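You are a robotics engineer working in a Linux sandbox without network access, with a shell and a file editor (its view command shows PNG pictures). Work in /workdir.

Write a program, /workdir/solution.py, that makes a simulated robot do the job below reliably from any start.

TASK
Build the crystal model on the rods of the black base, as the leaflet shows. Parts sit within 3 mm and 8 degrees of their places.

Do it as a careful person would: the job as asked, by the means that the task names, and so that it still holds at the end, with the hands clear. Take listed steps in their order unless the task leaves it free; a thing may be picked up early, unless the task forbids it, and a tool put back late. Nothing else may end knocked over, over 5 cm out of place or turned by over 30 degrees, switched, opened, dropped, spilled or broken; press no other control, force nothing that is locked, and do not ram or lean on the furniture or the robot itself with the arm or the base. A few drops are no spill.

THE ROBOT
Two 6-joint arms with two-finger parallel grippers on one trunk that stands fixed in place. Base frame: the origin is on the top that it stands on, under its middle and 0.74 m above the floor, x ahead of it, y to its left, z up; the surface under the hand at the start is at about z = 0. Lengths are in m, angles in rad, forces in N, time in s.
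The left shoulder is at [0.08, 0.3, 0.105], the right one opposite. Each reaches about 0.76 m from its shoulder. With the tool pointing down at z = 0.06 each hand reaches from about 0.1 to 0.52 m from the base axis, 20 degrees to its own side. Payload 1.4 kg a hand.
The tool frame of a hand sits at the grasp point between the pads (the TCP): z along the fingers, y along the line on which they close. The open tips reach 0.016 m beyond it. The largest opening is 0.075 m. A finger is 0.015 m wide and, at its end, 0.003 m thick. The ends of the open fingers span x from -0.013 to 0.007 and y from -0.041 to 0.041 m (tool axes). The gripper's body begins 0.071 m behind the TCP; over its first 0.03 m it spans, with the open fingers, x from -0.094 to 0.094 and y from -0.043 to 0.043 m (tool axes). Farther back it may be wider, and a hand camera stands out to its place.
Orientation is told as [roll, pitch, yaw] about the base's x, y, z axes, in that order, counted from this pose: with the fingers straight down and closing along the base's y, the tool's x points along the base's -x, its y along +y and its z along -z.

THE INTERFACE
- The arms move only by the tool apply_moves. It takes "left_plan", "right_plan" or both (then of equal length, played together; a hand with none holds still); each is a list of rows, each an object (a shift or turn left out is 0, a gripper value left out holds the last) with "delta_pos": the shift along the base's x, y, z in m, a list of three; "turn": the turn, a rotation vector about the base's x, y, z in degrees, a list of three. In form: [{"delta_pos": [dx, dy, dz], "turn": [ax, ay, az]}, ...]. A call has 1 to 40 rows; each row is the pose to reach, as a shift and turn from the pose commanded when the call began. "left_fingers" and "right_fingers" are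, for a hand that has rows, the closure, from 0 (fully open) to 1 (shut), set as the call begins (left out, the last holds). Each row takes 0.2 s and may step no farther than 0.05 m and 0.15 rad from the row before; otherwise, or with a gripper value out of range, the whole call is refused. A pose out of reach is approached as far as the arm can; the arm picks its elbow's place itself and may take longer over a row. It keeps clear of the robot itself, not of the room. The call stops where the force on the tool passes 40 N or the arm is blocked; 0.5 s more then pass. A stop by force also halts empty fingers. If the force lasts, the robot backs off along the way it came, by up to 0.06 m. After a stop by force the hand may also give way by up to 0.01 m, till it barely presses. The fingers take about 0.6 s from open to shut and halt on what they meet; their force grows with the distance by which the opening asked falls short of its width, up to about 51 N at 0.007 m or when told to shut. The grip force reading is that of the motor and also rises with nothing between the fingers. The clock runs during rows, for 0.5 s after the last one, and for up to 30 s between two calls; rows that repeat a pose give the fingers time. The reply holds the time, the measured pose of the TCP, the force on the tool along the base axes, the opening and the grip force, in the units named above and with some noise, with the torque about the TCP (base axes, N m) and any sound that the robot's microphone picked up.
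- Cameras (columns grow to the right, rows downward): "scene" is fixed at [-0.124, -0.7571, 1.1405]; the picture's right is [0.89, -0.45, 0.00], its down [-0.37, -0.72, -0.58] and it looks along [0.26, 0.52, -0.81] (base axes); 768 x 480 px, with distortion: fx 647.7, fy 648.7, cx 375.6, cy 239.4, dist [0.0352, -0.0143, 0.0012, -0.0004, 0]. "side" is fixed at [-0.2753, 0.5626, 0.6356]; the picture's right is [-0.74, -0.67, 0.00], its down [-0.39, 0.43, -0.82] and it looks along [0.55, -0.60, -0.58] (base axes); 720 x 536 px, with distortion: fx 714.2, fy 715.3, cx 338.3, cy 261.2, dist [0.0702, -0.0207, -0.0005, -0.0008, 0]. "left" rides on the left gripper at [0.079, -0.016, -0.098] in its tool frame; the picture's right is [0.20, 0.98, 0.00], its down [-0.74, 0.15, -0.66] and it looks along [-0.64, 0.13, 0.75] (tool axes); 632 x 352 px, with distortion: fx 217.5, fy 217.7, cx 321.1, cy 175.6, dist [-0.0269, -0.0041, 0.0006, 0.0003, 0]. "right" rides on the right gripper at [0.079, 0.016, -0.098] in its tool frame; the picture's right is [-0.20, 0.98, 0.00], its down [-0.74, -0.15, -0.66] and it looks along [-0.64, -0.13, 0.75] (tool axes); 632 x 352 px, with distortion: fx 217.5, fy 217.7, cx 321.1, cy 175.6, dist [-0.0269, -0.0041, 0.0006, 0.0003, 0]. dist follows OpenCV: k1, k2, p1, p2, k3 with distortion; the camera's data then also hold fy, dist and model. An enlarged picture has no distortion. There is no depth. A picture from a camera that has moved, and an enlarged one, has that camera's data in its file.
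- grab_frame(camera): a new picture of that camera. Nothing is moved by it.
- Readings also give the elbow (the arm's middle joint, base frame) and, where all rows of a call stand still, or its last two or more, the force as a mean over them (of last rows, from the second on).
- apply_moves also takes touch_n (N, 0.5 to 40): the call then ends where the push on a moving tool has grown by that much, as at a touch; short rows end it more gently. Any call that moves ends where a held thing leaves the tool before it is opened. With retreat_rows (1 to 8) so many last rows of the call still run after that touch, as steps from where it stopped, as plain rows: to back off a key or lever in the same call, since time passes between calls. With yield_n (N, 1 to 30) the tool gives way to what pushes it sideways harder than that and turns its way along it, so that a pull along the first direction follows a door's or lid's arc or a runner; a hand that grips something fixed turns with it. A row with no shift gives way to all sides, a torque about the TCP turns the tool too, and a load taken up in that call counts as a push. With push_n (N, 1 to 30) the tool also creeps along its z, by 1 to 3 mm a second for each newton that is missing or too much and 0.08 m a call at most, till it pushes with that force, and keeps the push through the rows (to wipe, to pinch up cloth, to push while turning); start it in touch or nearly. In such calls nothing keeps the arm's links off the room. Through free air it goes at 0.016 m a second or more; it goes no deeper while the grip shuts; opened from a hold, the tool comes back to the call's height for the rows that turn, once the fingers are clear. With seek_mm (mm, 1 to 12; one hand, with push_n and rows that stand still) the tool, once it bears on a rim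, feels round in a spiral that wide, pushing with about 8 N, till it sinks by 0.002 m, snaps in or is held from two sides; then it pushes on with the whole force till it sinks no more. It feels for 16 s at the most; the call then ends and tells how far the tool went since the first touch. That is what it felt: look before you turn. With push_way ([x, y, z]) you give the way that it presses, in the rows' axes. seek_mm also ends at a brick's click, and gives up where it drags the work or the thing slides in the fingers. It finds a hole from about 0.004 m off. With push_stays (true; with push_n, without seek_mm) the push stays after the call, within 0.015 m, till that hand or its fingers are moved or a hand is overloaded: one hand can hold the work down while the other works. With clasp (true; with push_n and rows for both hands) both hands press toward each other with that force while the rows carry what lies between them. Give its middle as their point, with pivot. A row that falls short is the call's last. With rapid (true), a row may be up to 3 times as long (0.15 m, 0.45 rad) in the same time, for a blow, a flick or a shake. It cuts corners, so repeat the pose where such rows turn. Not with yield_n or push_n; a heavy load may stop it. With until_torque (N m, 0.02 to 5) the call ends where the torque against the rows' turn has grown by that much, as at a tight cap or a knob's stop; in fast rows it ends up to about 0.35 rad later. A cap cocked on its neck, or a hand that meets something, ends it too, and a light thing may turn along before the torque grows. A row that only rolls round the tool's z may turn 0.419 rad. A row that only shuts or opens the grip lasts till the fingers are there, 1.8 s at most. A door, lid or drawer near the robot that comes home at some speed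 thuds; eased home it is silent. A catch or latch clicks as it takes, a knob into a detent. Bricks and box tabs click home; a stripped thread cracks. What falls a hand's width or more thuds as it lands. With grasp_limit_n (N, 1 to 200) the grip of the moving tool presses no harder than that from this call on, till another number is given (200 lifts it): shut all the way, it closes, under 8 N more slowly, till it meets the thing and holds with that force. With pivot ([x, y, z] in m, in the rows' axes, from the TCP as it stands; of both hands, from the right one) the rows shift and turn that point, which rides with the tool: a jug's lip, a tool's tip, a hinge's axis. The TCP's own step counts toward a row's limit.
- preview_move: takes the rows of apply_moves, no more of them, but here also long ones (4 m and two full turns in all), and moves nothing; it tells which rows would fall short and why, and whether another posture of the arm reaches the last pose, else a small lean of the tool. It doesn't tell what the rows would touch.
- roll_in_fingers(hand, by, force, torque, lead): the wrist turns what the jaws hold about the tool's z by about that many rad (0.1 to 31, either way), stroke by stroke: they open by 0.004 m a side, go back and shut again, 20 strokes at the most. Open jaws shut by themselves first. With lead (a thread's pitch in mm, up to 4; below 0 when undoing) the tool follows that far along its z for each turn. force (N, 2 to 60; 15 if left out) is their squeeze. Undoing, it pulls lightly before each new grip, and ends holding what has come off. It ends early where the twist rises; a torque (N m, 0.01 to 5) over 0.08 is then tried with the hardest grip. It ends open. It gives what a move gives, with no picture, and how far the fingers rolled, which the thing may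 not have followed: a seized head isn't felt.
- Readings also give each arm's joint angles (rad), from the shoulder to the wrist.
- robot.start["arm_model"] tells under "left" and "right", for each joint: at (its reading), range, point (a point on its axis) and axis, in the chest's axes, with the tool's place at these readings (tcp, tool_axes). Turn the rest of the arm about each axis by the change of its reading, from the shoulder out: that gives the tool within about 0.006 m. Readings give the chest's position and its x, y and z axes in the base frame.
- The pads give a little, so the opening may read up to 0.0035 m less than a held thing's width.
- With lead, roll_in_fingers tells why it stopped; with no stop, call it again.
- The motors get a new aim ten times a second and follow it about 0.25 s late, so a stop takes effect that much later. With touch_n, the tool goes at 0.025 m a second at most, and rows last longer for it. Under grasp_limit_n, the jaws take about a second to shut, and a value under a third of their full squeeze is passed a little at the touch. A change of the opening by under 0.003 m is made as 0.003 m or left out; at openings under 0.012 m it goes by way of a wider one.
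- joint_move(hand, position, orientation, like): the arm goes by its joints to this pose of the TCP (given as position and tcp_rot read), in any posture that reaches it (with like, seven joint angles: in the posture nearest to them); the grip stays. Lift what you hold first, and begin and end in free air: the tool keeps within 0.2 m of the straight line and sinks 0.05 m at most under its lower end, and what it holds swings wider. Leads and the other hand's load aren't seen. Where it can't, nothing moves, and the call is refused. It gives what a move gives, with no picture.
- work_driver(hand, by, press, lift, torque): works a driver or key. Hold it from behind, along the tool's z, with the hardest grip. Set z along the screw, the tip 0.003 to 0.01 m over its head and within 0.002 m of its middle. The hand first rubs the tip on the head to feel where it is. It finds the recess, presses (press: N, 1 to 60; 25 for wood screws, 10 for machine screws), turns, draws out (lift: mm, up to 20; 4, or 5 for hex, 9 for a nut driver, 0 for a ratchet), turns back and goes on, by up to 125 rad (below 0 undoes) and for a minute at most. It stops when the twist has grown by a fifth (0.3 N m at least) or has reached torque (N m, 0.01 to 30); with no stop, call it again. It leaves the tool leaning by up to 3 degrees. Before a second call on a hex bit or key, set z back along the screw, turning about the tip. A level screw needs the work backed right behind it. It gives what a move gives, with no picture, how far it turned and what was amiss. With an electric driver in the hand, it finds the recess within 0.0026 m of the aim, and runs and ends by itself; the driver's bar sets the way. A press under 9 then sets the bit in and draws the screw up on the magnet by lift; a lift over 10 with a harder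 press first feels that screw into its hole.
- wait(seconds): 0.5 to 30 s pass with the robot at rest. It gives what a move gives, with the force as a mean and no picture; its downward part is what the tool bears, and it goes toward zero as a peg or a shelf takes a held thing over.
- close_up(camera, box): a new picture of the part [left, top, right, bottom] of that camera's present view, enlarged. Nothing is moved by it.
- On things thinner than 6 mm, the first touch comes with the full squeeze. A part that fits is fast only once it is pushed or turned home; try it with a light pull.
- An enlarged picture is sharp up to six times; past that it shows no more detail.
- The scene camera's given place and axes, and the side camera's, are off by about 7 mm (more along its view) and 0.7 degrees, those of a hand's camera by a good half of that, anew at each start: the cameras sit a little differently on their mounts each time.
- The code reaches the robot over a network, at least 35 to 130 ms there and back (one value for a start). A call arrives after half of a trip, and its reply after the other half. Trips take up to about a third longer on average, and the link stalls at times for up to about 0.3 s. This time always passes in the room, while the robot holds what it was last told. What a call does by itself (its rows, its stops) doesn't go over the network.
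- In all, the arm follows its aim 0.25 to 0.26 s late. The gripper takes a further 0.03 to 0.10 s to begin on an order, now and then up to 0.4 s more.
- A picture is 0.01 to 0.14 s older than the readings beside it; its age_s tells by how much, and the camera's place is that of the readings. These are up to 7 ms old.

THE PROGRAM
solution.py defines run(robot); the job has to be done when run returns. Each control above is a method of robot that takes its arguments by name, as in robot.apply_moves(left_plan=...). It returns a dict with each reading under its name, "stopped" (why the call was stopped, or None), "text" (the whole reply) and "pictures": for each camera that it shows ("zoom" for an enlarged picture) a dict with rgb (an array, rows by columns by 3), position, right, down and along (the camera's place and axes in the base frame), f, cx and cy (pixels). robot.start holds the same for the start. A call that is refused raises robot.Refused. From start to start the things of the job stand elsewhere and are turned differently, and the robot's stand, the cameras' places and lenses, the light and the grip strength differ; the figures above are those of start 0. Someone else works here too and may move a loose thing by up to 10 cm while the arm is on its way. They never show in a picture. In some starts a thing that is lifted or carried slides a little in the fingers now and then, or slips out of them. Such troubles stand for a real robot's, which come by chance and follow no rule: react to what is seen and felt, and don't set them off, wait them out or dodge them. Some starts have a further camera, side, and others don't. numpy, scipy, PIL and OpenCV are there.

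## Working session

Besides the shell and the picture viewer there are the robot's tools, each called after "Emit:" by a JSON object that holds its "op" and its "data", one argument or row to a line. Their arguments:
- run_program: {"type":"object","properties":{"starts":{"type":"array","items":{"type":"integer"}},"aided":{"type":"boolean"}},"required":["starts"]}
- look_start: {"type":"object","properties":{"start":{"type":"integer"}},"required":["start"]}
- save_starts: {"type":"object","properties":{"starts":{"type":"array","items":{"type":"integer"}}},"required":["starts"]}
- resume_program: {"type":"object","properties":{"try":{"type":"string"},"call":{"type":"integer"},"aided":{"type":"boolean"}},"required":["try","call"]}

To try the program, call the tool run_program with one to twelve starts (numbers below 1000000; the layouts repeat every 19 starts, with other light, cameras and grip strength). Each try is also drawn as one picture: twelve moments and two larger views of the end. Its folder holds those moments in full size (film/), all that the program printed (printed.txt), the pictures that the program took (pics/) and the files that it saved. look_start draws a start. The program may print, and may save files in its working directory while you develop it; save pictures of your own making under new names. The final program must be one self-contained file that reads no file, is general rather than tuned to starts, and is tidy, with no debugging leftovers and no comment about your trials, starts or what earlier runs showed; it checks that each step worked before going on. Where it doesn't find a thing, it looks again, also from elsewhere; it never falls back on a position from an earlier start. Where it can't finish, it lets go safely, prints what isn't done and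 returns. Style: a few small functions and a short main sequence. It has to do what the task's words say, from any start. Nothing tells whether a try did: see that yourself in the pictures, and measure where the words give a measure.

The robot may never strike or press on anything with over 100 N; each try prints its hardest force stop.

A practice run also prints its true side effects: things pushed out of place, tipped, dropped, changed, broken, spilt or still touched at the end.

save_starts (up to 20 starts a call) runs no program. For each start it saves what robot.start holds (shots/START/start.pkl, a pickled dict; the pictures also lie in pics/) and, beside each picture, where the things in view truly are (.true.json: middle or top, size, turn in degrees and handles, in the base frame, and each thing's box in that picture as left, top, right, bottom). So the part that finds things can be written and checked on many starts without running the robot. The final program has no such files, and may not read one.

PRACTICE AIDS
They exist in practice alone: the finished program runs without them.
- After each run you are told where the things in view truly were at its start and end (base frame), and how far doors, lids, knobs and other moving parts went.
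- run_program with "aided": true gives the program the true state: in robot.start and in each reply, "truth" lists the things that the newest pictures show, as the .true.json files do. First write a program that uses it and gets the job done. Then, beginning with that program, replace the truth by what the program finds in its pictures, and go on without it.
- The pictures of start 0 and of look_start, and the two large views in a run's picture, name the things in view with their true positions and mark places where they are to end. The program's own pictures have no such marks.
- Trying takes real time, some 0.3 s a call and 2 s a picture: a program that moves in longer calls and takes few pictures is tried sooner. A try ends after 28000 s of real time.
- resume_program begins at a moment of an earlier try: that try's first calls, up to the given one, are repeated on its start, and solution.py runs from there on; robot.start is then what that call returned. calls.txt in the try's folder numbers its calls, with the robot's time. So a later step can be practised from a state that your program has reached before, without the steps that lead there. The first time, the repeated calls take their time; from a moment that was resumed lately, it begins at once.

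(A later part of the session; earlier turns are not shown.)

```bash
cd /workdir && cat src/c_base.py src/d_room.py
```

```text
# ---------------------------------------------------------------- the base

def on_base(base, points):
    """Points of the base, whose pose is [x, y, rise, turn vector], in the room."""
    return points @ turn(base[3:]).T + base[:3]


def square(half, count=40):
    """Points on the four sides of a square on the plate, and the sides' outward normals."""
    normals = np.repeat([X, Y, -X, -Y], count, axis=0)
    along = np.tile(np.linspace(-0.85, 0.85, count), 4)[:, None]
    return half * (normals + along * np.cross(UP, normals)) + PLATE_TOP * UP, normals


def ridge(profile, width, axis):
    """How clearly each sample is a bright line on a dark ground, from 0 to 1."""
    ground = np.maximum(np.roll(profile, width, axis), np.roll(profile, -width, axis))
    return np.nan_to_num(np.clip((profile - ground) / (profile + 15), 0, 1))


def spot_base(view, around, reach, rise):
    """Rough pose of the base: where four long bright lines make a square on a dark plate."""
    steps = np.arange(-reach - 0.09, reach + 0.09, 0.001)
    found = []
    for yaw in np.radians(np.arange(-45, 45, 3)):
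        points = grid(steps, steps, [PLATE_TOP + rise])[:, :, 0] @ about(UP, yaw).T + [*around[:2], 0]
        top = view.at(view.grey, points)
        score = -cv2.blur(np.nan_to_num(top, nan=150), (140, 140)) / 150
        for axis in 0, 1:
            lines = np.minimum(ridge(top, 3, axis), 0.3) / 0.3
            lines = cv2.blur(cv2.dilate(lines, np.ones(np.roll([2, 1], axis))), tuple(np.roll([75, 1], axis)))
            lines = blur(cv2.dilate(lines, np.ones(np.roll([7, 1], axis))), 2)
            score += np.roll(lines, 44, axis) + np.roll(lines, -44, axis)
        inner = score[90:-90, 90:-90]
        found.append((inner.max(), *points[90:-90, 90:-90].reshape(-1, 3)[inner.argmax(), :2], rise, 0, 0, yaw))
    return np.array(max(found)[1:])


def fit_base(view, base):
    """Pose of the base from its white square, and the share of the square that was seen."""
    points, normals = square(SQUARE_HALF)
    image, start = blur(view.grey, max(0.6, 0.0004 * view.scale(base[:3]))), base
    for reach, run in (40, 25), (30, 25), (15, 9), (6, 1), (6, 1):
        shifts = np.arange(-reach - 14, reach + 15)[:, None] * 0.0002
        across = on_base(base, points[:, None] + shifts * normals[:, None])
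        lines = ridge(view.at(image, across), 14, 1)[:, 14:-14]
        if run > 1:
            lines = np.vstack([cv2.blur(np.sqrt(side), (5, run)) for side in np.split(lines, 4)])
        seen = lines.max(1) > 0.08
        weights = np.clip(lines - 0.8 * lines.max(1, keepdims=True), 1e-6, None)[..., None]
        rays = unit((across[:, 14:-14] * weights).sum(1) / weights.sum(1) - view.p)[seen]

        def misses(b):
            aside = unit(np.cross(rays, np.cross(UP, normals[seen]) @ turn(b[3:]).T))
            return np.r_[((on_base(b, points[seen]) - view.p) * aside).sum(1) * 1000, (b - start) * 3]

        fit = least_squares(misses, base, loss="cauchy", f_scale=reach / 30, x_scale=[1] * 3 + [10] * 3)
        base = fit.x
    return base, (np.abs(fit.fun[:-6]) < 0.35).sum() / len(points)


def sight_base(view, around, reach, rises=(0,)):
    """The base's pose as one view shows it, or None."""
    base, share = max((fit_base(view, spot_base(view, around, reach, rise)) for rise in rises), key=lambda fit: fit[1])
    return base if share > 0.72 else None


def find_fingertips(views):
    """Pixels of the two open fingertips, which stay put while the background changes."""
    stack = np.percentile([v.grey for v in views], 70, axis=0).astype(np.float32)
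    tips = []
    for guess in wide_pixels(FINGERTIPS, *views[0].arm.mount(np.zeros(6))):
        corner = guess.astype(int) - [35, 30]
        patch = cv2.resize(stack[corner[1]:, corner[0]:][:70, :70], None, fx=4, fy=4, interpolation=cv2.INTER_CUBIC)
        dark = patch < 0.6 * np.percentile(patch[-60:], 10) + 0.4 * np.median(patch[:100])
        count, labels = cv2.connectedComponents(cv2.morphologyEx(np.uint8(dark), cv2.MORPH_OPEN, np.ones((5, 5))))
        rows, columns = np.nonzero(labels == 1 + np.bincount(labels[-60:].ravel(), minlength=count)[1:].argmax())
        tips.append(corner + np.array([columns[rows < rows.min() + 8].mean() + 0.5, rows.min()]) / 4 - 0.5)
    return np.array(tips)


def calibrate(arms, sightings, fingertips, base):
    """Fit joint offsets, camera mounts and the base's pose to (view, base as seen in it) pairs."""
    relative = [(v, (b[:3] + 0.05 * turn(b[3:])[:, 2] - v.p) @ v.R, v.R.T @ turn(b[3:])) for v, b in sightings]

    def misses(x):
        errors = dict(zip(arms, x[3:].reshape(2, 12)))
        out = [x[3:] / np.tile([0.04] * 6 + [0.005] * 3 + [0.01] * 3, 2)]
        out += [2 * (wide_pixels(FINGERTIPS, *a.mount(errors[a][6:])) - fingertips[a]).ravel() for a in arms]
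        for view, middle, axes in relative:
            p, R = view.arm.camera(view.read + errors[view.arm][:6], errors[view.arm][6:])
            twist = turn_of(R @ axes @ about(UP, -x[2]))
            out += [(p + R @ middle - [x[0], x[1], 0.05]) * 800, twist * 200]
        return np.concatenate(out)

    fit = least_squares(misses, np.r_[base[[0, 1, 5]], np.zeros(24)], loss="soft_l1", x_scale=0.01)
    for arm, error in zip(arms, fit.x[3:].reshape(2, 12)):
        arm.offsets, arm.mount_error = error[:6], error[6:]
    return np.array([*fit.x[:2], 0, 0, 0, fit.x[2]])


# ---------------------------------------------------------------- keeping clear

CELL, CORNER = 0.002, np.array([-0.3, -0.9])
FLOOR = grid(CORNER[0] + CELL * np.arange(600), CORNER[1] + CELL * np.arange(900))
MARGINS, TALLEST_PART = (0.004, 0.009, 0.018), 0.07
PEGS = grid([-0.035, 0.035], [-0.09, -0.03, 0.03, 0.09], [0.024]).reshape(-1, 3)


def turned(points, x, y, yaw):
    """Points on the table in the frame of a thing that stands at x, y, yaw."""
    return (points[..., :2] - [x, y]) @ about(UP, yaw)[:2, :2]


class Scene:
    """What is known of the table, and the two arms over it."""

    def __init__(self, robot):
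        self.arms = [Arm(robot, "left", 1), Arm(robot, "right", -1)]
        self.base, self.leaflet, self.boards, self.parts, self.lost = None, None, [], [], []

    def other(self, arm):
        return self.arms[arm is self.arms[0]]

    def tip(self, rod):
        return on_base(self.base, ROD_TIPS[rod])

    def missing(self, kind):
        return kind.count - sum(part.kind is kind for part in self.parts)

    def open_table(self, points):
        """Whether points lie where loose parts can be: not behind the leaflet or the wall."""
        back, aside = np.moveaxis(turned(points, *self.leaflet), -1, 0)
        return back < np.where(abs(aside) > LEAFLET_HALF + 0.005, 0.17, -0.002)

    def relief(self, skip_part=None, skip_rod=None):
        """Height maps of the table, widened by each of MARGINS; the last allows for parts anywhere."""
        heights = np.where(FLOOR[..., 0] > self.leaflet[0] + 0.19, 1, 0).astype(np.float32)
        heights[(FLOOR[..., 0] < 0.01) & (abs(FLOOR[..., 1]) < 0.035)] = 1
        for pose, half in [(self.base[[0, 1, 5]], PLATE_HALF)] + [(board, BOARD_HALF) for board in self.boards]:
            heights[(abs(turned(FLOOR, *pose)) < half).all(-1)] = BOARD_TOP
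        back, aside = np.moveaxis(turned(FLOOR, *self.leaflet), -1, 0)
        slope = np.clip((back + 0.004) / np.tan(LEAFLET_LEAN), 0, LEAFLET_SLANT * np.cos(LEAFLET_LEAN))
        heights = np.maximum(heights, slope * (abs(aside) < LEAFLET_HALF + 0.008), dtype=np.float32)
        posts = [((0.03, 0, 0.12), 0.05), ((0.06, 0.3, 0.13), 0.045), ((0.06, -0.3, 0.13), 0.045)]
        posts += [(self.tip(rod), ROD_RADIUS) for rod in range(5) if rod != skip_rod]
        posts += [(peg, ROD_RADIUS) for x, y, yaw in self.boards for peg in PEGS @ about(UP, yaw).T + [x, y, 0]]
        posts += [post for part in self.parts if part is not skip_part for post in part.posts()]
        for top, radius in posts:
            i, j = np.int32((top[:2] - CORNER) / CELL)
            near = np.s_[max(i - 30, 0):i + 30, max(j - 30, 0):j + 30]
            heights[near] = np.maximum(heights[near], top[2] * (norm(FLOOR[near] - top[:2]) < radius))
        discs = [cv2.getStructuringElement(cv2.MORPH_ELLIPSE, (2 * round(m / CELL) + 1,) * 2) for m in MARGINS]
        fine, medium, coarse = [cv2.dilate(heights, disc) for disc in discs]
        return fine, medium, np.maximum(coarse, TALLEST_PART)

    def elbow_room(self, arm, q):
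        """Least gap, for each posture, between the arm and the other one."""
        other = self.other(arm)
        (hand, bones), (other_hand, other_bones) = arm.body(q), other.body(other.q[None])
        return np.min([cKDTree(theirs[0]).query(mine)[0].min(1) - girth for mine, theirs, girth in (
            (hand, other_hand, 0.03), (hand, other_bones, 0.06), (bones, other_hand, 0.06), (bones, other_bones, 0.08))], axis=0)

    def clearance(self, arm, q, heights):
        """For each posture: positive where the arm can pass freely."""
        return np.min([headroom(arm.shape(), *forward(arm.side, q), heights) - 0.012, arm.own_room(q), self.elbow_room(arm, q)], axis=0)

    def route(self, arm, goal, heights):
        """Waypoints of a free way to the goal, or None."""
        least = min(0, self.clearance(arm, np.array([arm.q, goal]), heights).min() - 0.003)

        def free(a, b):
            return self.clearance(arm, np.linspace(a, b, int(abs(a - b).max() / 0.08) + 3), heights).min() > least

        if free(arm.q, goal):
            return [goal]
        detours = arm.q + RNG.uniform(-0.1, 1.1, (400, 1)) * (goal - arm.q)
        detours += RNG.normal([0, -0.6, -0.1, 0, 0, 0], 0.4, (400, 6)) * RNG.uniform(0.2, 1.3, (400, 1))
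        detours = detours[arm.leeway(detours) > 0]
        detours = detours[np.argsort(norm(detours - arm.q) + norm(detours - goal))]
        detours = detours[self.clearance(arm, detours, heights) > 0.01][:60]
        for detour in detours:
            if free(arm.q, detour) and free(detour, goal):
                return [detour, goal]
        first = next((d for d in detours[::-1] if free(arm.q, d)), None)
        second = next((d for d in detours[::-1] if first is not None and free(d, goal) and free(first, d)), None)
        return None if second is None else [first, second, goal]

    def go(self, arm, *goals):
        """Move the arm to the first of these postures that it has a way to."""
        heights = self.relief()[-1]
        for goal in goals:
            waypoints = self.route(arm, goal, heights)
            if waypoints:
                return arm.travel(waypoints)
        raise Trouble(f"no free way for the {arm.name} arm")

    def park(self, arm):
        if abs(arm.q - parked(arm)).max() > 0.1:
            self.go(arm, parked(arm))

    def make_room(self, arm, point):
        """Park the other arm if it is near the point."""
        other = self.other(arm)
        if norm(other.body(other.q[None])[0][..., :2] - point[:2]).min() < 0.3:
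            self.park(other)

    def overhead(self, arm, p, R):
        """A posture over a pose that is high enough to travel at; the hand tips forward if it must."""
        heights = self.relief()[-1]
        for _ in range(8):
            p = p + UP * max(0, 0.016 - headroom(arm.shape(), p, R, heights))
            q = np.clip(inverse(arm.side, p, R), *LIMITS + [[0.03], [-0.03]] + np.clip(arm.offsets, [[0], [-1]], [[1], [0]]))
            R = forward(arm.side, q)[1]
        return q

    def rise(self, arm):
        """Lift the hand straight up to where it can travel."""
        arm.slide(*forward(arm.side, self.overhead(arm, *arm.pose)), stride=0.02)

    def viewpoints(self, arm, target, distances, rows=(45, 85), count=3000):
        """Free postures from which the hand camera has the target in clear view, and its sight lines."""
        place, axes = arm.mount(arm.mount_error)
        R = turn(RNG.normal(0, 0.2, (count, 3))) @ hand_axes(RNG.uniform(-2.5, 2.5, count), RNG.uniform(-0.4, 1.3, count))
        pixels = RNG.uniform([210, rows[0]], [430, rows[1]], (count, 2))
        sights = (R @ axes @ unit(np.c_[(pixels - CENTRE) / FOCAL, np.ones(count)])[..., None])[..., 0]
        q = inverse(arm.side, target - sights * RNG.uniform(*distances, (count, 1)) - R @ place, R)
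        fine, _, coarse = self.relief()
        lines = target - sights * np.arange(0.035, distances[0], 0.006)[:, None, None]
        keep = np.flatnonzero((arm.leeway(q) > 0) & (height_over(lines, fine).min(0) > 0))[:300]
        keep = keep[self.clearance(arm, q[keep], coarse) > 0.01] if len(keep) else keep
        return q[keep], sights[keep]


def parked(arm):
    return np.array([0.7 * arm.side, -0.15, 1.55, 1.25, 0, 0])


def height_over(points, heights):
    cells = np.clip(np.int32((points[..., :2] - CORNER) / CELL + 0.5), 0, np.array(heights.shape) - 1)
    return points[..., 2] - heights[cells[..., 0], cells[..., 1]]


def headroom(shape, p, R, heights):
    """How far each pose of a hand could sink before it touches; fingertips may come closest."""
    return (height_over(placed(shape, p, R), heights) - np.clip(0.15 * (0.016 - shape[:, 2]), 0, 0.008)).min(-1)
```

```bash
cd /workdir && cat src/e_setup.py src/f_parts.py
```

```text
# ---------------------------------------------------------------- getting to know the table

def first_look(scene):
    """Draw both hands back and up, and find the base roughly."""
    for arm in scene.arms:
        arm.travel([np.r_[arm.q[0], parked(arm)[1:]], parked(arm)])
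    for arm, heading in [(a, h) for h in (0.7, 0.45, 1.0) for a in scene.arms]:
        arm.travel([np.array([-heading * arm.side, -0.25, 1.68, 1.45, 0, 0])])
        base = sight_base(arm.look(grid([0.2, 0.52], [-0.17, 0.22], [0]).reshape(-1, 3)), [0.35, 0.03], 0.2, RISES)
        arm.travel([parked(arm)])
        if base is not None:
            return base * [1, 1, 0, 0, 0, 1]
    raise Trouble("the base was not found")


RISES = -0.02, 0, 0.02


def calibrate_on_base(scene):
    """Look at the base from varied postures of both arms; gives the wide views taken on the way."""
    sightings, wide = [], []
    for arm in scene.arms:
        q, sights = scene.viewpoints(arm, scene.base[:3], (0.22, 0.36), count=6000)
        q, visited, seen = q[sights[:, 2] < -0.62], [arm.q], 0
        while seen < 7 and len(visited) < 15:
            novelty = np.min([norm((q - v) * [2, 1, 1, 1.5, 1.5, 0.6]) for v in visited], axis=0)
            scene.go(arm, *q[np.argsort(-novelty)[:8]])
            visited.append(arm.q)
            wide.append(arm.look())
            view = arm.look(on_base(scene.base, square(PLATE_HALF, 2)[0]), border=25)
            base = sight_base(view, scene.base, 0.06, RISES)
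            if base is not None:
                sightings.append((view, base))
                seen += 1
        if seen < 4:
            raise Trouble(f"the {arm.name} camera could not make out the base")
        scene.park(arm)
    tips = {arm: find_fingertips([v for v in wide if v.arm is arm]) for arm in scene.arms}
    scene.base = calibrate(scene.arms, sightings, tips, scene.base)
    for view in wide:
        view.place()
    return wide


def find_leaflet(views, base):
    """x, y and yaw of the middle of the leaflet's foot: the plane on which all views agree."""
    def sheet(x, yaw, aside, slant):
        return grid([0], aside, slant)[0] @ (about(UP, yaw) @ about(Y, LEAFLET_LEAN)).T + [x, base[1], 0]

    def agreement(x, yaw):
        points = sheet(x, yaw, np.arange(-0.2, 0.2, 0.008), np.arange(0.03, 0.25, 0.008))
        values = np.nan_to_num([view.at(texture, points) for view, texture in zip(views, textures)])
        return (values.sum(0) ** 2 - (values ** 2).sum(0)).mean()

    shades = [np.log(v.grey + 20) for v in views]
    textures = [v.past_hand(np.tanh(6 * (blur(s, 1.5) - blur(s, 6)))) for v, s in zip(views, shades)]
    best = np.array([base[0] + 0.17, 0])
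    for count, step in (10, 1), (4, 0.25):
        steps = np.arange(-count, count + 1) * step
        best = max(best + grid(0.012 * steps, 0.06 * steps).reshape(-1, 2), key=lambda pose: agreement(*pose))
    aside = np.arange(-0.45, 0.45, 0.003)
    shade = mosaic(views, [s - np.median(s) for s in shades], sheet(*best, aside, np.arange(0.03, 0.28, 0.005)))
    upper, lower = shade[:, 28:].mean(1), shade[:, :16].mean(1)
    fit = np.convolve(upper, np.ones(140), "same") - 0.5 * np.convolve(lower, np.r_[np.zeros(106), np.ones(30), np.zeros(4)], "same")
    return np.r_[sheet(*best, [aside[fit.argmax()]], [0])[0, 0, :2], best[1]]


def mosaic(views, images, points):
    """What most views show at the points."""
    values = np.ma.masked_invalid([v.at(v.past_hand(image), points) for v, image in zip(views, images)])
    return np.ma.median(values, axis=0).filled(0)


def survey(scene, spots):
    """Wide views from above that show each of the spots on the table about twice."""
    def showing(arm, q, points):
        p, R = arm.camera(q)
        pixels = wide_pixels(points, p, R)
        clear = ((pixels > 12) & (pixels < [620, 135])).all(-1)
        return clear * np.minimum(2 * sharpness(p[..., None, :], points), 1)

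    views, spots = [], spots[scene.open_table(spots)]
    for arm in scene.arms:
        mine = spots[spots[:, 1] * arm.side > 0]
        if len(mine):
            scene.park(scene.other(arm))
            q, _ = scene.viewpoints(arm, mine[RNG.integers(len(mine), size=3000)], (0.22, 0.34))
            shown, wanted = showing(arm, q, mine), np.ones(len(mine))
            while len(q) and (shown @ wanted).max() > 1 + 0.03 * len(mine):
                best = np.argsort(-shown @ wanted / (1 + 0.1 * norm(q - arm.q)))[:8]
                scene.go(arm, *q[best])
                views.append(arm.look())
                shown[best[0]], wanted = 0, wanted * (1 - 0.75 * showing(arm, arm.q, mine))
    return views


def sharpness(eye, points):
    """How well an eye sees points on the table: best from near and from above."""
    return (0.3 * (eye - points)[..., 2] / norm(eye - points) ** 2) ** 2


TABLE = grid(np.arange(0.11, 0.62, 0.03), np.arange(-0.555, 0.56, 0.03), [0.02]).reshape(-1, 3)


# ---------------------------------------------------------------- seeing the parts

class Kind:
    """A sort of part: a ball or a tube with a bore along its axis. Its tint passes `least` only on it."""

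    def __init__(self, name, count, radius, length, tint, least):
        self.name, self.count, self.radius, self.half = name, count, radius, length / 2
        self.tint, self.least = tint, least
        self.ball = length < 3 * radius
        self.grip = 0 if self.ball else self.half - 0.014
        self.gap = 2 * radius + 0.018


GREEN = Kind("green ball", 8, 0.0177, 0.033, lambda r, g, b: 2.5 * (g - np.maximum(r, b)) / (g + 25), 0.55)
PURPLE = Kind("purple ball", 1, 0.0163, 0.030, lambda r, g, b: 2 * ((r + 2 * b) / 3 - g) / (b + 25), 0.25)
ORANGE = Kind("orange spacer", 1, 0.0064, 0.047, lambda r, g, b: 3.3 * (2 * r - g - b) / (2 * r + 40), 1.35)
WHITE = Kind("white spacer", 4, 0.0065, 0.057, lambda r, g, b: 3.3 * np.log((b + 20) / np.sqrt(r + 20)), None)
KINDS = ORANGE, PURPLE, GREEN, WHITE
BORE, MOUTH, COUNTERSINK = 0.0033, 0.0047, 0.0011


class Part:
    def __init__(self, kind, centre, axis=UP):
        self.kind, self.centre, self.axis = kind, centre, axis
        self.rod, self.failures = None, 0

    def spine(self, count=9):
        return self.centre + np.linspace(-1, 1, count)[:, None] * self.axis * self.kind.half * (not self.kind.ball)

    def posts(self):
        top = self.kind.radius * (1 if self.kind.ball else norm(self.axis[:2]))
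        return [(point + top * UP, self.kind.radius) for point in self.spine(1 if self.kind.ball else 9)]

    def box(self, slack):
        return (self.spine(2)[:, None] + shell([-1] * 3, [1] * 3, 3) * (self.kind.radius + slack) * 0.8).reshape(-1, 3)


def search(score, starts, spread, rounds, count=500):
    """Maximise score(trials, scale) by breeding from the best trials at a shrinking scale."""
    for k in range(rounds):
        scale, size = 0.65 ** k, count if k else 4 * count
        a, b, c = starts[RNG.integers(len(starts), size=(3, size))]
        trials = np.vstack([starts, a + 0.4 * (b - c) * (k > 2) + RNG.normal(size=a.shape) * spread * scale])
        scores = score(trials, scale)
        starts = trials[np.argsort(-scores)[:25]]
    return starts[0], scores.max()


def layer(view, kind, width):
    """The picture as it is compared across outlines: a kind's tint, or else colours on a log scale."""
    image = blur(view.rgb, max(0.5, 0.7 * width))
    return kind.tint(*np.moveaxis(image, -1, 0)) if kind else np.log(image + 20)


def outline(kind, centre, axis, eye):
    """Points on the outlines of parts as the eye sees them, and the outward normals there."""
    centre, axis = centre[:, None], axis[:, None]
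    sight, angle = unit(centre - eye), np.linspace(0.1, 2 * np.pi + 0.1, 48 if kind.ball else 16, endpoint=False)[:, None]
    side = unit(np.cross(axis + 1e-4, sight))
    along = np.cross(sight, side)
    if kind.ball:
        normals, near = np.cos(angle) * side + np.sin(angle) * along, kind.radius / norm(centre - eye)[..., None]
        rim = kind.radius * (normals * np.sqrt(1 - near ** 2) - sight * near)
        height = (rim * axis).sum(-1, keepdims=True)
        return centre + rim - axis * (height - np.clip(height, -kind.half, kind.half)), normals
    facing = (axis * sight).sum(-1, keepdims=True)
    depth = np.cross(axis, side) * np.sign(facing)
    ends = centre + np.sign(np.sin(angle)) * kind.half * axis + kind.radius * (np.cos(angle) * side + np.sin(angle) * depth)
    hand, place = grid([-1, 1], np.linspace(-0.95, 0.95, 14)).reshape(-1, 2).T[..., None]
    flanks = centre + place * kind.half * axis + hand * kind.radius * side
    normals = unit(np.cos(angle) * abs(facing) * side + np.sin(angle) * along)
    return np.hstack([ends, flanks]), np.hstack([normals, hand * side])


def contrast(view, image, inner, outer):
    """0 to 1 for pairs of points: how much the colours differ, or how much higher one value is inside."""
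    step = np.nan_to_num(view.at(image, inner) - view.at(image, outer))
    step = 4 * norm(step) if image.ndim == 3 else np.maximum(3 * step, 0)
    return step / (step + 1)


def hole_evidence(view, colours, kind, centre, axis, width):
    """0 to 1: how clearly the near end of the bore shows as a dark disc, partly hidden by its countersink."""
    eye = unit(view.p - centre - np.sign((axis * (view.p - centre)).sum(-1, keepdims=True)) * kind.half * axis)
    facing = (axis * eye).sum(-1, keepdims=True)
    end = (centre + np.sign(facing) * (kind.half - COUNTERSINK) * axis)[:, None]
    side, angle = unit(np.cross(axis, [0.6, 0.7, 0.1]))[:, None], np.arange(16)[:, None] * np.pi / 8
    ring, width = np.cos(angle) * side + np.sin(angle) * np.cross(axis[:, None], side), np.clip(width, 0.0005, 0.0015)
    radius = np.minimum(BORE, MOUTH - COUNTERSINK * ring @ (eye / np.maximum(abs(facing), 0.2))[..., None])
    dark = contrast(view, -colours.max(-1), end + (radius - width) * ring, end + (radius + width) * ring)
    return dark.mean(-1) * np.clip(abs(facing[:, 0]) / 0.25, 0, 1)


def evidence(view, kind, centre, axis, width):
    """How well parts at these poses explain the view, at a coarseness of width."""
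    pixels = width * view.scale(centre[0])
    points, normals = outline(kind, centre, axis, view.p)
    colours, outer = layer(view, None, pixels), points + width * normals
    edges = contrast(view, colours, points - width * normals, outer).mean(-1)
    tints = contrast(view, layer(view, kind, pixels), points - (width + 0.001 * kind.ball) * normals, outer).mean(-1)
    if kind.ball:
        return 0.5 * edges + 0.5 * tints
    return 0.45 * edges + 0.35 * tints + 0.2 * hole_evidence(view, colours, kind, centre, axis, width)


def fit_part(view, kind, starts, reach, swing, penalty):
    """The part that fits best near the starts, which are rows of centre and axis, and its score."""
    def score(poses, scale):
        width = np.clip(0.5 * reach * scale, max(0.0003, 0.8 / view.scale(poses[0, :3])), 0.003)
        centre, axis = poses[:, :3], unit(poses[:, 3:])
        return evidence(view, kind, centre, axis, width) - penalty(centre, axis)

    pose, value = search(score, starts, np.repeat([reach, swing], 3) * 0.6, 12)
    return Part(kind, pose[:3], unit(pose[3:]) * (1 if pose[5] >= 0 else -1)), value


def fit_bore(view, part, swing):
    """Direction of a ball's bore, and how clearly it shows."""
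    colours = layer(view, None, 0.0004 * view.scale(part.centre))
    best, value = search(lambda axes, scale: hole_evidence(view, colours, part.kind, part.centre, unit(axes), 0.003 * scale),
                         part.axis[None], swing, 10)
    return unit(best) * (1 if best[2] >= 0 else -1), value


def resting_poses(kind, point, eye):
    """Ways for a part to stand or lie on the table or a board so that it is seen at the point."""
    poses = []
    for floor in 0, BOARD_TOP:
        def level(z):
            return point + (eye - point) * (z - point[2]) / (eye[2] - point[2])
        poses += [np.r_[level(floor + kind.half), UP]] * 6
        for yaw in np.arange(0, np.pi, 0.26) if not kind.ball else ():
            poses.append(np.r_[level(floor + kind.radius), np.cos(yaw), np.sin(yaw), 0])
    return np.array(poses)


def rest_height(kind, axis):
    """Height of a part's centre over what it rests on."""
    return abs(axis[:, 2]) * kind.half + norm(axis[:, :2]) * kind.radius if not kind.ball else np.full(len(axis), kind.half)


def unrest(kind):
    """Penalty for poses in which a part would not rest on the table or a board."""
    def penalty(centre, axis):
        off_floor = abs(centre[:, 2] - rest_height(kind, axis) - BOARD_TOP / 2) - BOARD_TOP / 2
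        return 15 * np.maximum(off_floor - 0.002, 0) + 0.4 * abs(axis[:, 2]) * norm(axis[:, :2])
    return penalty


def see_loose(view, kind, point):
    """The part that rests near a point, or None, and whether it was seen beyond doubt, bore and all."""
    part, score = fit_part(view, kind, resting_poses(kind, point, view.p), 0.015, 0.15 * (not kind.ball), unrest(kind))
    clarity = 1
    if kind.ball:
        part.axis, clarity = fit_bore(view, part, 1)
    event('loose', view=view, part=part, score=score, clarity=clarity, point=point)
    return part if score > 0.36 else None, score > 0.5 and clarity > 0.33
```

```bash
cd /workdir && cat src/g_find.py src/h_plan.py
```

```text
# ---------------------------------------------------------------- finding the parts

def consensus(scene, views, images, height):
    """Table points at a height, and the mean of the images there, weighted by how well each view sees them."""
    points = grid(np.arange(0.05, 0.68, 0.002), np.arange(-0.62, 0.62, 0.002), [height])[:, :, 0]
    total, weights = 0, 0.1
    for view, image in zip(views, images):
        values = view.at(view.past_hand(image), points)
        weight = sharpness(view.p, points) * np.isfinite(values)
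        total, weights = total + np.nan_to_num(values) * weight, weights + weight
    return points, total / weights * scene.open_table(points)


def peaks(points, values, apart, count):
    """The highest places of a map, no two closer than apart."""
    values, found = values.copy(), []
    for _ in range(count):
        best = np.unravel_index(values.argmax(), values.shape)
        found.append((values[best], points[best]))
        values[norm(points - points[best]) < apart] = -np.inf
    return found


def find_boards(scene, views):
    """x, y and yaw of the wooden boards."""
    wood = [np.clip(6 * (v.rgb[..., 0] - v.rgb[..., 1]) / (v.rgb[..., 0] + 20) - 0.3, 0, 0.6) / 0.6 for v in views]
    points, share = consensus(scene, views, wood, BOARD_TOP)
    offsets, boards = grid(*[np.arange(-75, 76) * 0.002] * 2), []
    yaws = np.radians(np.arange(-90, 90, 2))
    masks = [(abs(turned(offsets, 0, 0, yaw)) < BOARD_HALF).all(-1) for yaw in yaws]
    scores = np.array([cv2.filter2D(np.float32(share), -1, mask / mask.sum(), borderType=cv2.BORDER_CONSTANT) for mask in masks])
    poses = np.dstack([points[..., :2], yaws[scores.argmax(0)] / 1000])
    return [pose * [1, 1, 1000] for score, pose in peaks(poses, scores.max(0), 0.2, 2) if score > 0.5]


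def likeness(view, kind):
    """0 to 1 for each pixel: a small patch of the kind's colour or, for white, a dark hole in a light ring."""
    if kind is WHITE:
        light, away = view.rgb.min(2), norm(grid(*[np.arange(-8, 9)] * 2))
        rings = np.max([cv2.erode(light, np.uint8(abs(away - radius) < 0.5)) for radius in (3, 4, 5, 6, 7.5)], axis=0)
        return cv2.dilate(np.clip(4 * (rings - light) / np.percentile(light, 80) - 0.6, 0, 1), np.ones((7, 7)))
    tint = layer(view, kind, 0)
    patches = cv2.morphologyEx(tint, cv2.MORPH_TOPHAT, np.ones((55, 55) if kind.ball else (25, 25)))
    return np.clip(2 * np.minimum(tint - kind.least, patches - 0.1), 0, 1)


def candidates(scene, views, kind):
    """Places where parts of a kind seem to be, the likeliest first, each with its score."""
    images, found = [likeness(view, kind) for view in views], []
    tops = [2 * kind.half, 2 * kind.half + BOARD_TOP]
    for height in [0.022] if kind.ball else tops if kind is WHITE else [0.007, 0.028]:
        points, share = consensus(scene, views, images, height)
        found += peaks(points - kind.half * UP * (kind is WHITE), blur(share, 200 * kind.radius), 0.028, kind.count + 4)
    return sorted(found, key=lambda f: -f[0])


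def close_look(scene, point, slack, earlier=()):
    """An enlarged view of a place on the table, from another side than the earlier views."""
    arm = scene.arms[int(point[1] < 0)]
    scene.make_room(arm, point)
    q, sights = scene.viewpoints(arm, point, (0.17, 0.26))
    cost = 3 * abs(sights[:, 2] + 0.8) + 0.15 * norm(q - arm.q)
    for view in earlier:
        cost += 3 * np.maximum(abs(unit(sights[:, :2]) @ unit((point - view.p)[:2])) - 0.3, 0)
    scene.go(arm, *q[np.argsort(cost)[:8]])
    return arm.look(point + slack * np.vstack([np.eye(3), -np.eye(3)]))


def inspect(scene, kind, point, patience):
    """The part near a point, looked at from several sides if need be; None if there is none."""
    views = []
    while len(views) < patience:
        views.append(close_look(scene, point, 0.02 + kind.half, views))
        part, sure = see_loose(views[-1], kind, point)
        if sure:
            return part
        if part:
            point, patience = part.centre, 4
    return None


def take_stock(scene, views):
    """Add the parts that are still missing to the scene, as far as the views lead to them."""
    for kind in KINDS:
        tried = []
        for score, point in candidates(scene, views, kind) if scene.missing(kind) else ():
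            known = np.vstack([part.spine() for part in scene.parts] + tried + [UP])
            if scene.missing(kind) and score > 0.15 and norm(known[:, :2] - point[:2]).min() > 0.02:
                tried.append(point)
                part = inspect(scene, kind, point, 1 + (score > 0.5))
                say('inspect', kind.name, round(score, 2), point, part and (part.centre, part.axis))
                if part and all(norm(part.centre - other.centre) > 0.012 for other in scene.parts):
                    scene.parts.append(part)


# ---------------------------------------------------------------- choosing grasps

GRIP = np.array([-0.002, 0, 0.007])
HEADINGS, LEANS = np.radians(np.arange(-180, 180, 10)), np.radians(np.arange(-45, 91, 5))
HOVER = 0.016


def sinkage(arm, kind, p, R, finger_heights, body_heights):
    """How far the hand, opened round a part, could sink from each pose."""
    pieces = hand_pieces(arm.side, kind.gap)
    return np.minimum(headroom(np.vstack(pieces[:2]), p, R, finger_heights), headroom(np.vstack(pieces[2:]), p, R, body_heights))


def strain(arm, p, R, lifts):
    """Cost of nearing the joints' limits at these heights over the poses; infinite out of reach."""
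    leeway = np.min([arm.leeway(inverse(arm.side, p + np.multiply.outer(lift, UP), R)) for lift in lifts], axis=0)
    return np.where(leeway > 0.03, 10 * np.maximum(0.25 - leeway, 0) ** 2, np.inf)


def lean_for(axis):
    """The hand's lean that stands a bore upright, for the bore's direction in the tool frame."""
    return (np.arctan2(-axis[..., 0], -axis[..., 2]) + np.pi / 3) % np.pi - np.pi / 3


def grasps(arm, part, maps, any_heading=False):
    """Poses in which the hand can take a part: places, axes, the leans that stand its bore upright, costs."""
    kind, along = part.kind, np.arctan2(part.axis[1], part.axis[0])
    upright = part.axis[2] > 0.99
    headings = along + grid([0, np.pi], [-0.15, 0, 0.15] if kind.ball else [0]).sum(-1).ravel()
    heading, lean, shift = grid(HEADINGS if upright or any_heading and kind.ball else headings, LEANS[LEANS < 0.9],
                                [0] if upright or kind.ball else [0, 0.005, 0.01, 0.02]).reshape(-1, 3).T
    R = hand_axes(heading, lean)
    bore = part.axis @ R
    lean = lean_for(bore)
    top = np.sign(-bore[:, 0] * np.sin(lean) - bore[:, 2] * np.cos(lean))
    p = part.centre + np.outer(top * (kind.grip - shift), part.axis) - R @ GRIP
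    cost = strain(arm, p, R, (0, 0.035)) + 2 * abs(bore[:, 1]) + 20 * shift
    p, R, lean, cost = [values[np.isfinite(cost)] for values in (p, R, lean, cost)]
    if len(p):
        lift = np.maximum(0.001 - sinkage(arm, kind, p, R, *maps[:2]), 0)
        p = p + lift[:, None] * UP
        cramped = sinkage(arm, kind, p, R, maps[1], maps[1]) < 0
        fits = (lift < 0.0055) & (arm.own_room(inverse(arm.side, p, R)) > 0)
        cost = np.where(fits, cost + 60 * lift + 0.4 * cramped, np.inf)
    return [values[np.isfinite(cost)] for values in (p, R, lean, cost)]


def seat(scene, rod):
    """Height of what is on the rod so far."""
    return PLATE_TOP + sum(2 * part.kind.half for part in scene.parts if part.rod == rod)


def approaches(scene, arm, kind, rod, R, mouth):
    """For hand axes that hold a part upright, its lower mouth so far from the TCP: cost, and depth it can be led to."""
    tip, lean = scene.tip(rod), np.arctan2(R[:, 2, 0], R[:, 2, 2]) % (2 * np.pi) - np.pi
    p, full = tip - mouth, tip[2] - seat(scene, rod)
    cost, depth = strain(arm, p, R, (-0.03, 0, HOVER + 0.005)), np.zeros(len(R))
    near = np.isfinite(cost) & (lean > -0.01)
    if near.any():
        depth[near] = sinkage(arm, kind, p[near], R[near], scene.relief(skip_rod=rod)[0], scene.relief()[1]) - 0.002
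    depth = np.minimum(depth, full)
    crosswise = unit(R[:, :2, 2] - R[:, :2, 0]) @ unit(tip[:2] - [0.06, -0.3 * arm.side])
    bore_hidden = kind.ball & (lean > 0.55) & (lean < 1.25)
    cost += 10 * (full - depth) + 1.5 * crosswise ** 2 + 0.8 * (lean - 0.4) ** 2 + 0.4 * bore_hidden
    return np.where(depth > 0.018, cost, np.inf), depth


def lean_costs(scene, arm, kind, rod):
    """The cost of threading at each of LEANS, with the best heading for it."""
    R = hand_axes(*grid(HEADINGS, LEANS).reshape(-1, 2).T)
    cost, _ = approaches(scene, arm, kind, rod, R, R @ GRIP - (kind.half + kind.grip) * UP)
    return np.minimum(cost.reshape(len(HEADINGS), -1).min(0), 99)


def best_grasp(part, maps, tables):
    """Cost, arm and hand pose of the best way to take a part straight to the rod; tables are lean_costs by arm."""
    options = [(np.inf, None, None, None)]
    for arm, table in tables.items():
        p, R, lean, cost = grasps(arm, part, maps)
        cost = cost + np.interp(lean, LEANS, table, 99, 99)
        options += [(cost[k] + 0.5 * part.failures, arm, p[k], R[k]) for k in np.argsort(cost)[:1] if cost[k] < 5]
    return min(options, key=lambda option: option[0])


def best_relay(scene, part, maps, tables, count=3000):
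    """Cost, arm and two hand poses that set a part down where it can be taken better, its bore more upright."""
    kind, options = part.kind, [(np.inf, None, None, None)]
    ring = 0.03 * about(UP, np.arange(12) * np.pi / 6)[:, 0]
    spots = TABLE[scene.open_table(TABLE) & (abs(TABLE[:, 1]) < 0.48) & (TABLE[:, 0] > 0.19)] * [1, 1, 0]
    spots = spots[height_over(spots[:, None] + np.vstack([ring, [0, 0, 0]]), maps[1]).min(1) == 0]
    for arm in scene.arms:
        p, R, lean, cost = grasps(arm, part, maps, any_heading=True)
        if not len(p):
            continue
        k = RNG.integers(len(p), size=count)
        p, R, lean, cost = p[k], R[k], lean[k], cost[k]
        same = np.arctan2(R[:, 2, 0], R[:, 2, 2]) % (2 * np.pi) - np.pi
        lean = np.where(kind.ball & (RNG.random(count) < 0.7), np.clip(lean, *RNG.uniform([-0.6, 0.4], [0, 0.8], (count, 2)).T), same)
        S = hand_axes(RNG.choice(HEADINGS, count), lean)
        axis, offset = [(S @ (v[..., None, :] @ R).swapaxes(1, 2))[..., 0] for v in (part.axis, p - part.centre)]
        centre = spots[RNG.integers(len(spots), size=count)] + np.outer(rest_height(kind, axis), UP)
        cost = cost + strain(arm, centre + offset, S, (0, 0.035)) + 2 * kind.ball * np.arccos(np.clip(abs(axis[:, 2]), 0, 1))
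        k = np.flatnonzero(np.isfinite(cost))
        k = k[sinkage(arm, kind, (centre + offset)[k], S[k], *maps[:2]) > -0.001]
        k = k[arm.own_room(inverse(arm.side, (centre + offset)[k], S[k])) > 0]
        for k in k[np.argsort(cost[k] + RNG.exponential(0.3, len(k)))[:25]]:
            after = best_grasp(Part(kind, centre[k], axis[k] * np.sign(axis[k, 2] + 1e-9)), maps, tables)[0]
            options.append((cost[k] + min(after, 8) + 0.5 * part.failures, arm, (p[k], R[k]), (centre[k] + offset[k], S[k])))
    return min(options, key=lambda option: option[0])
```

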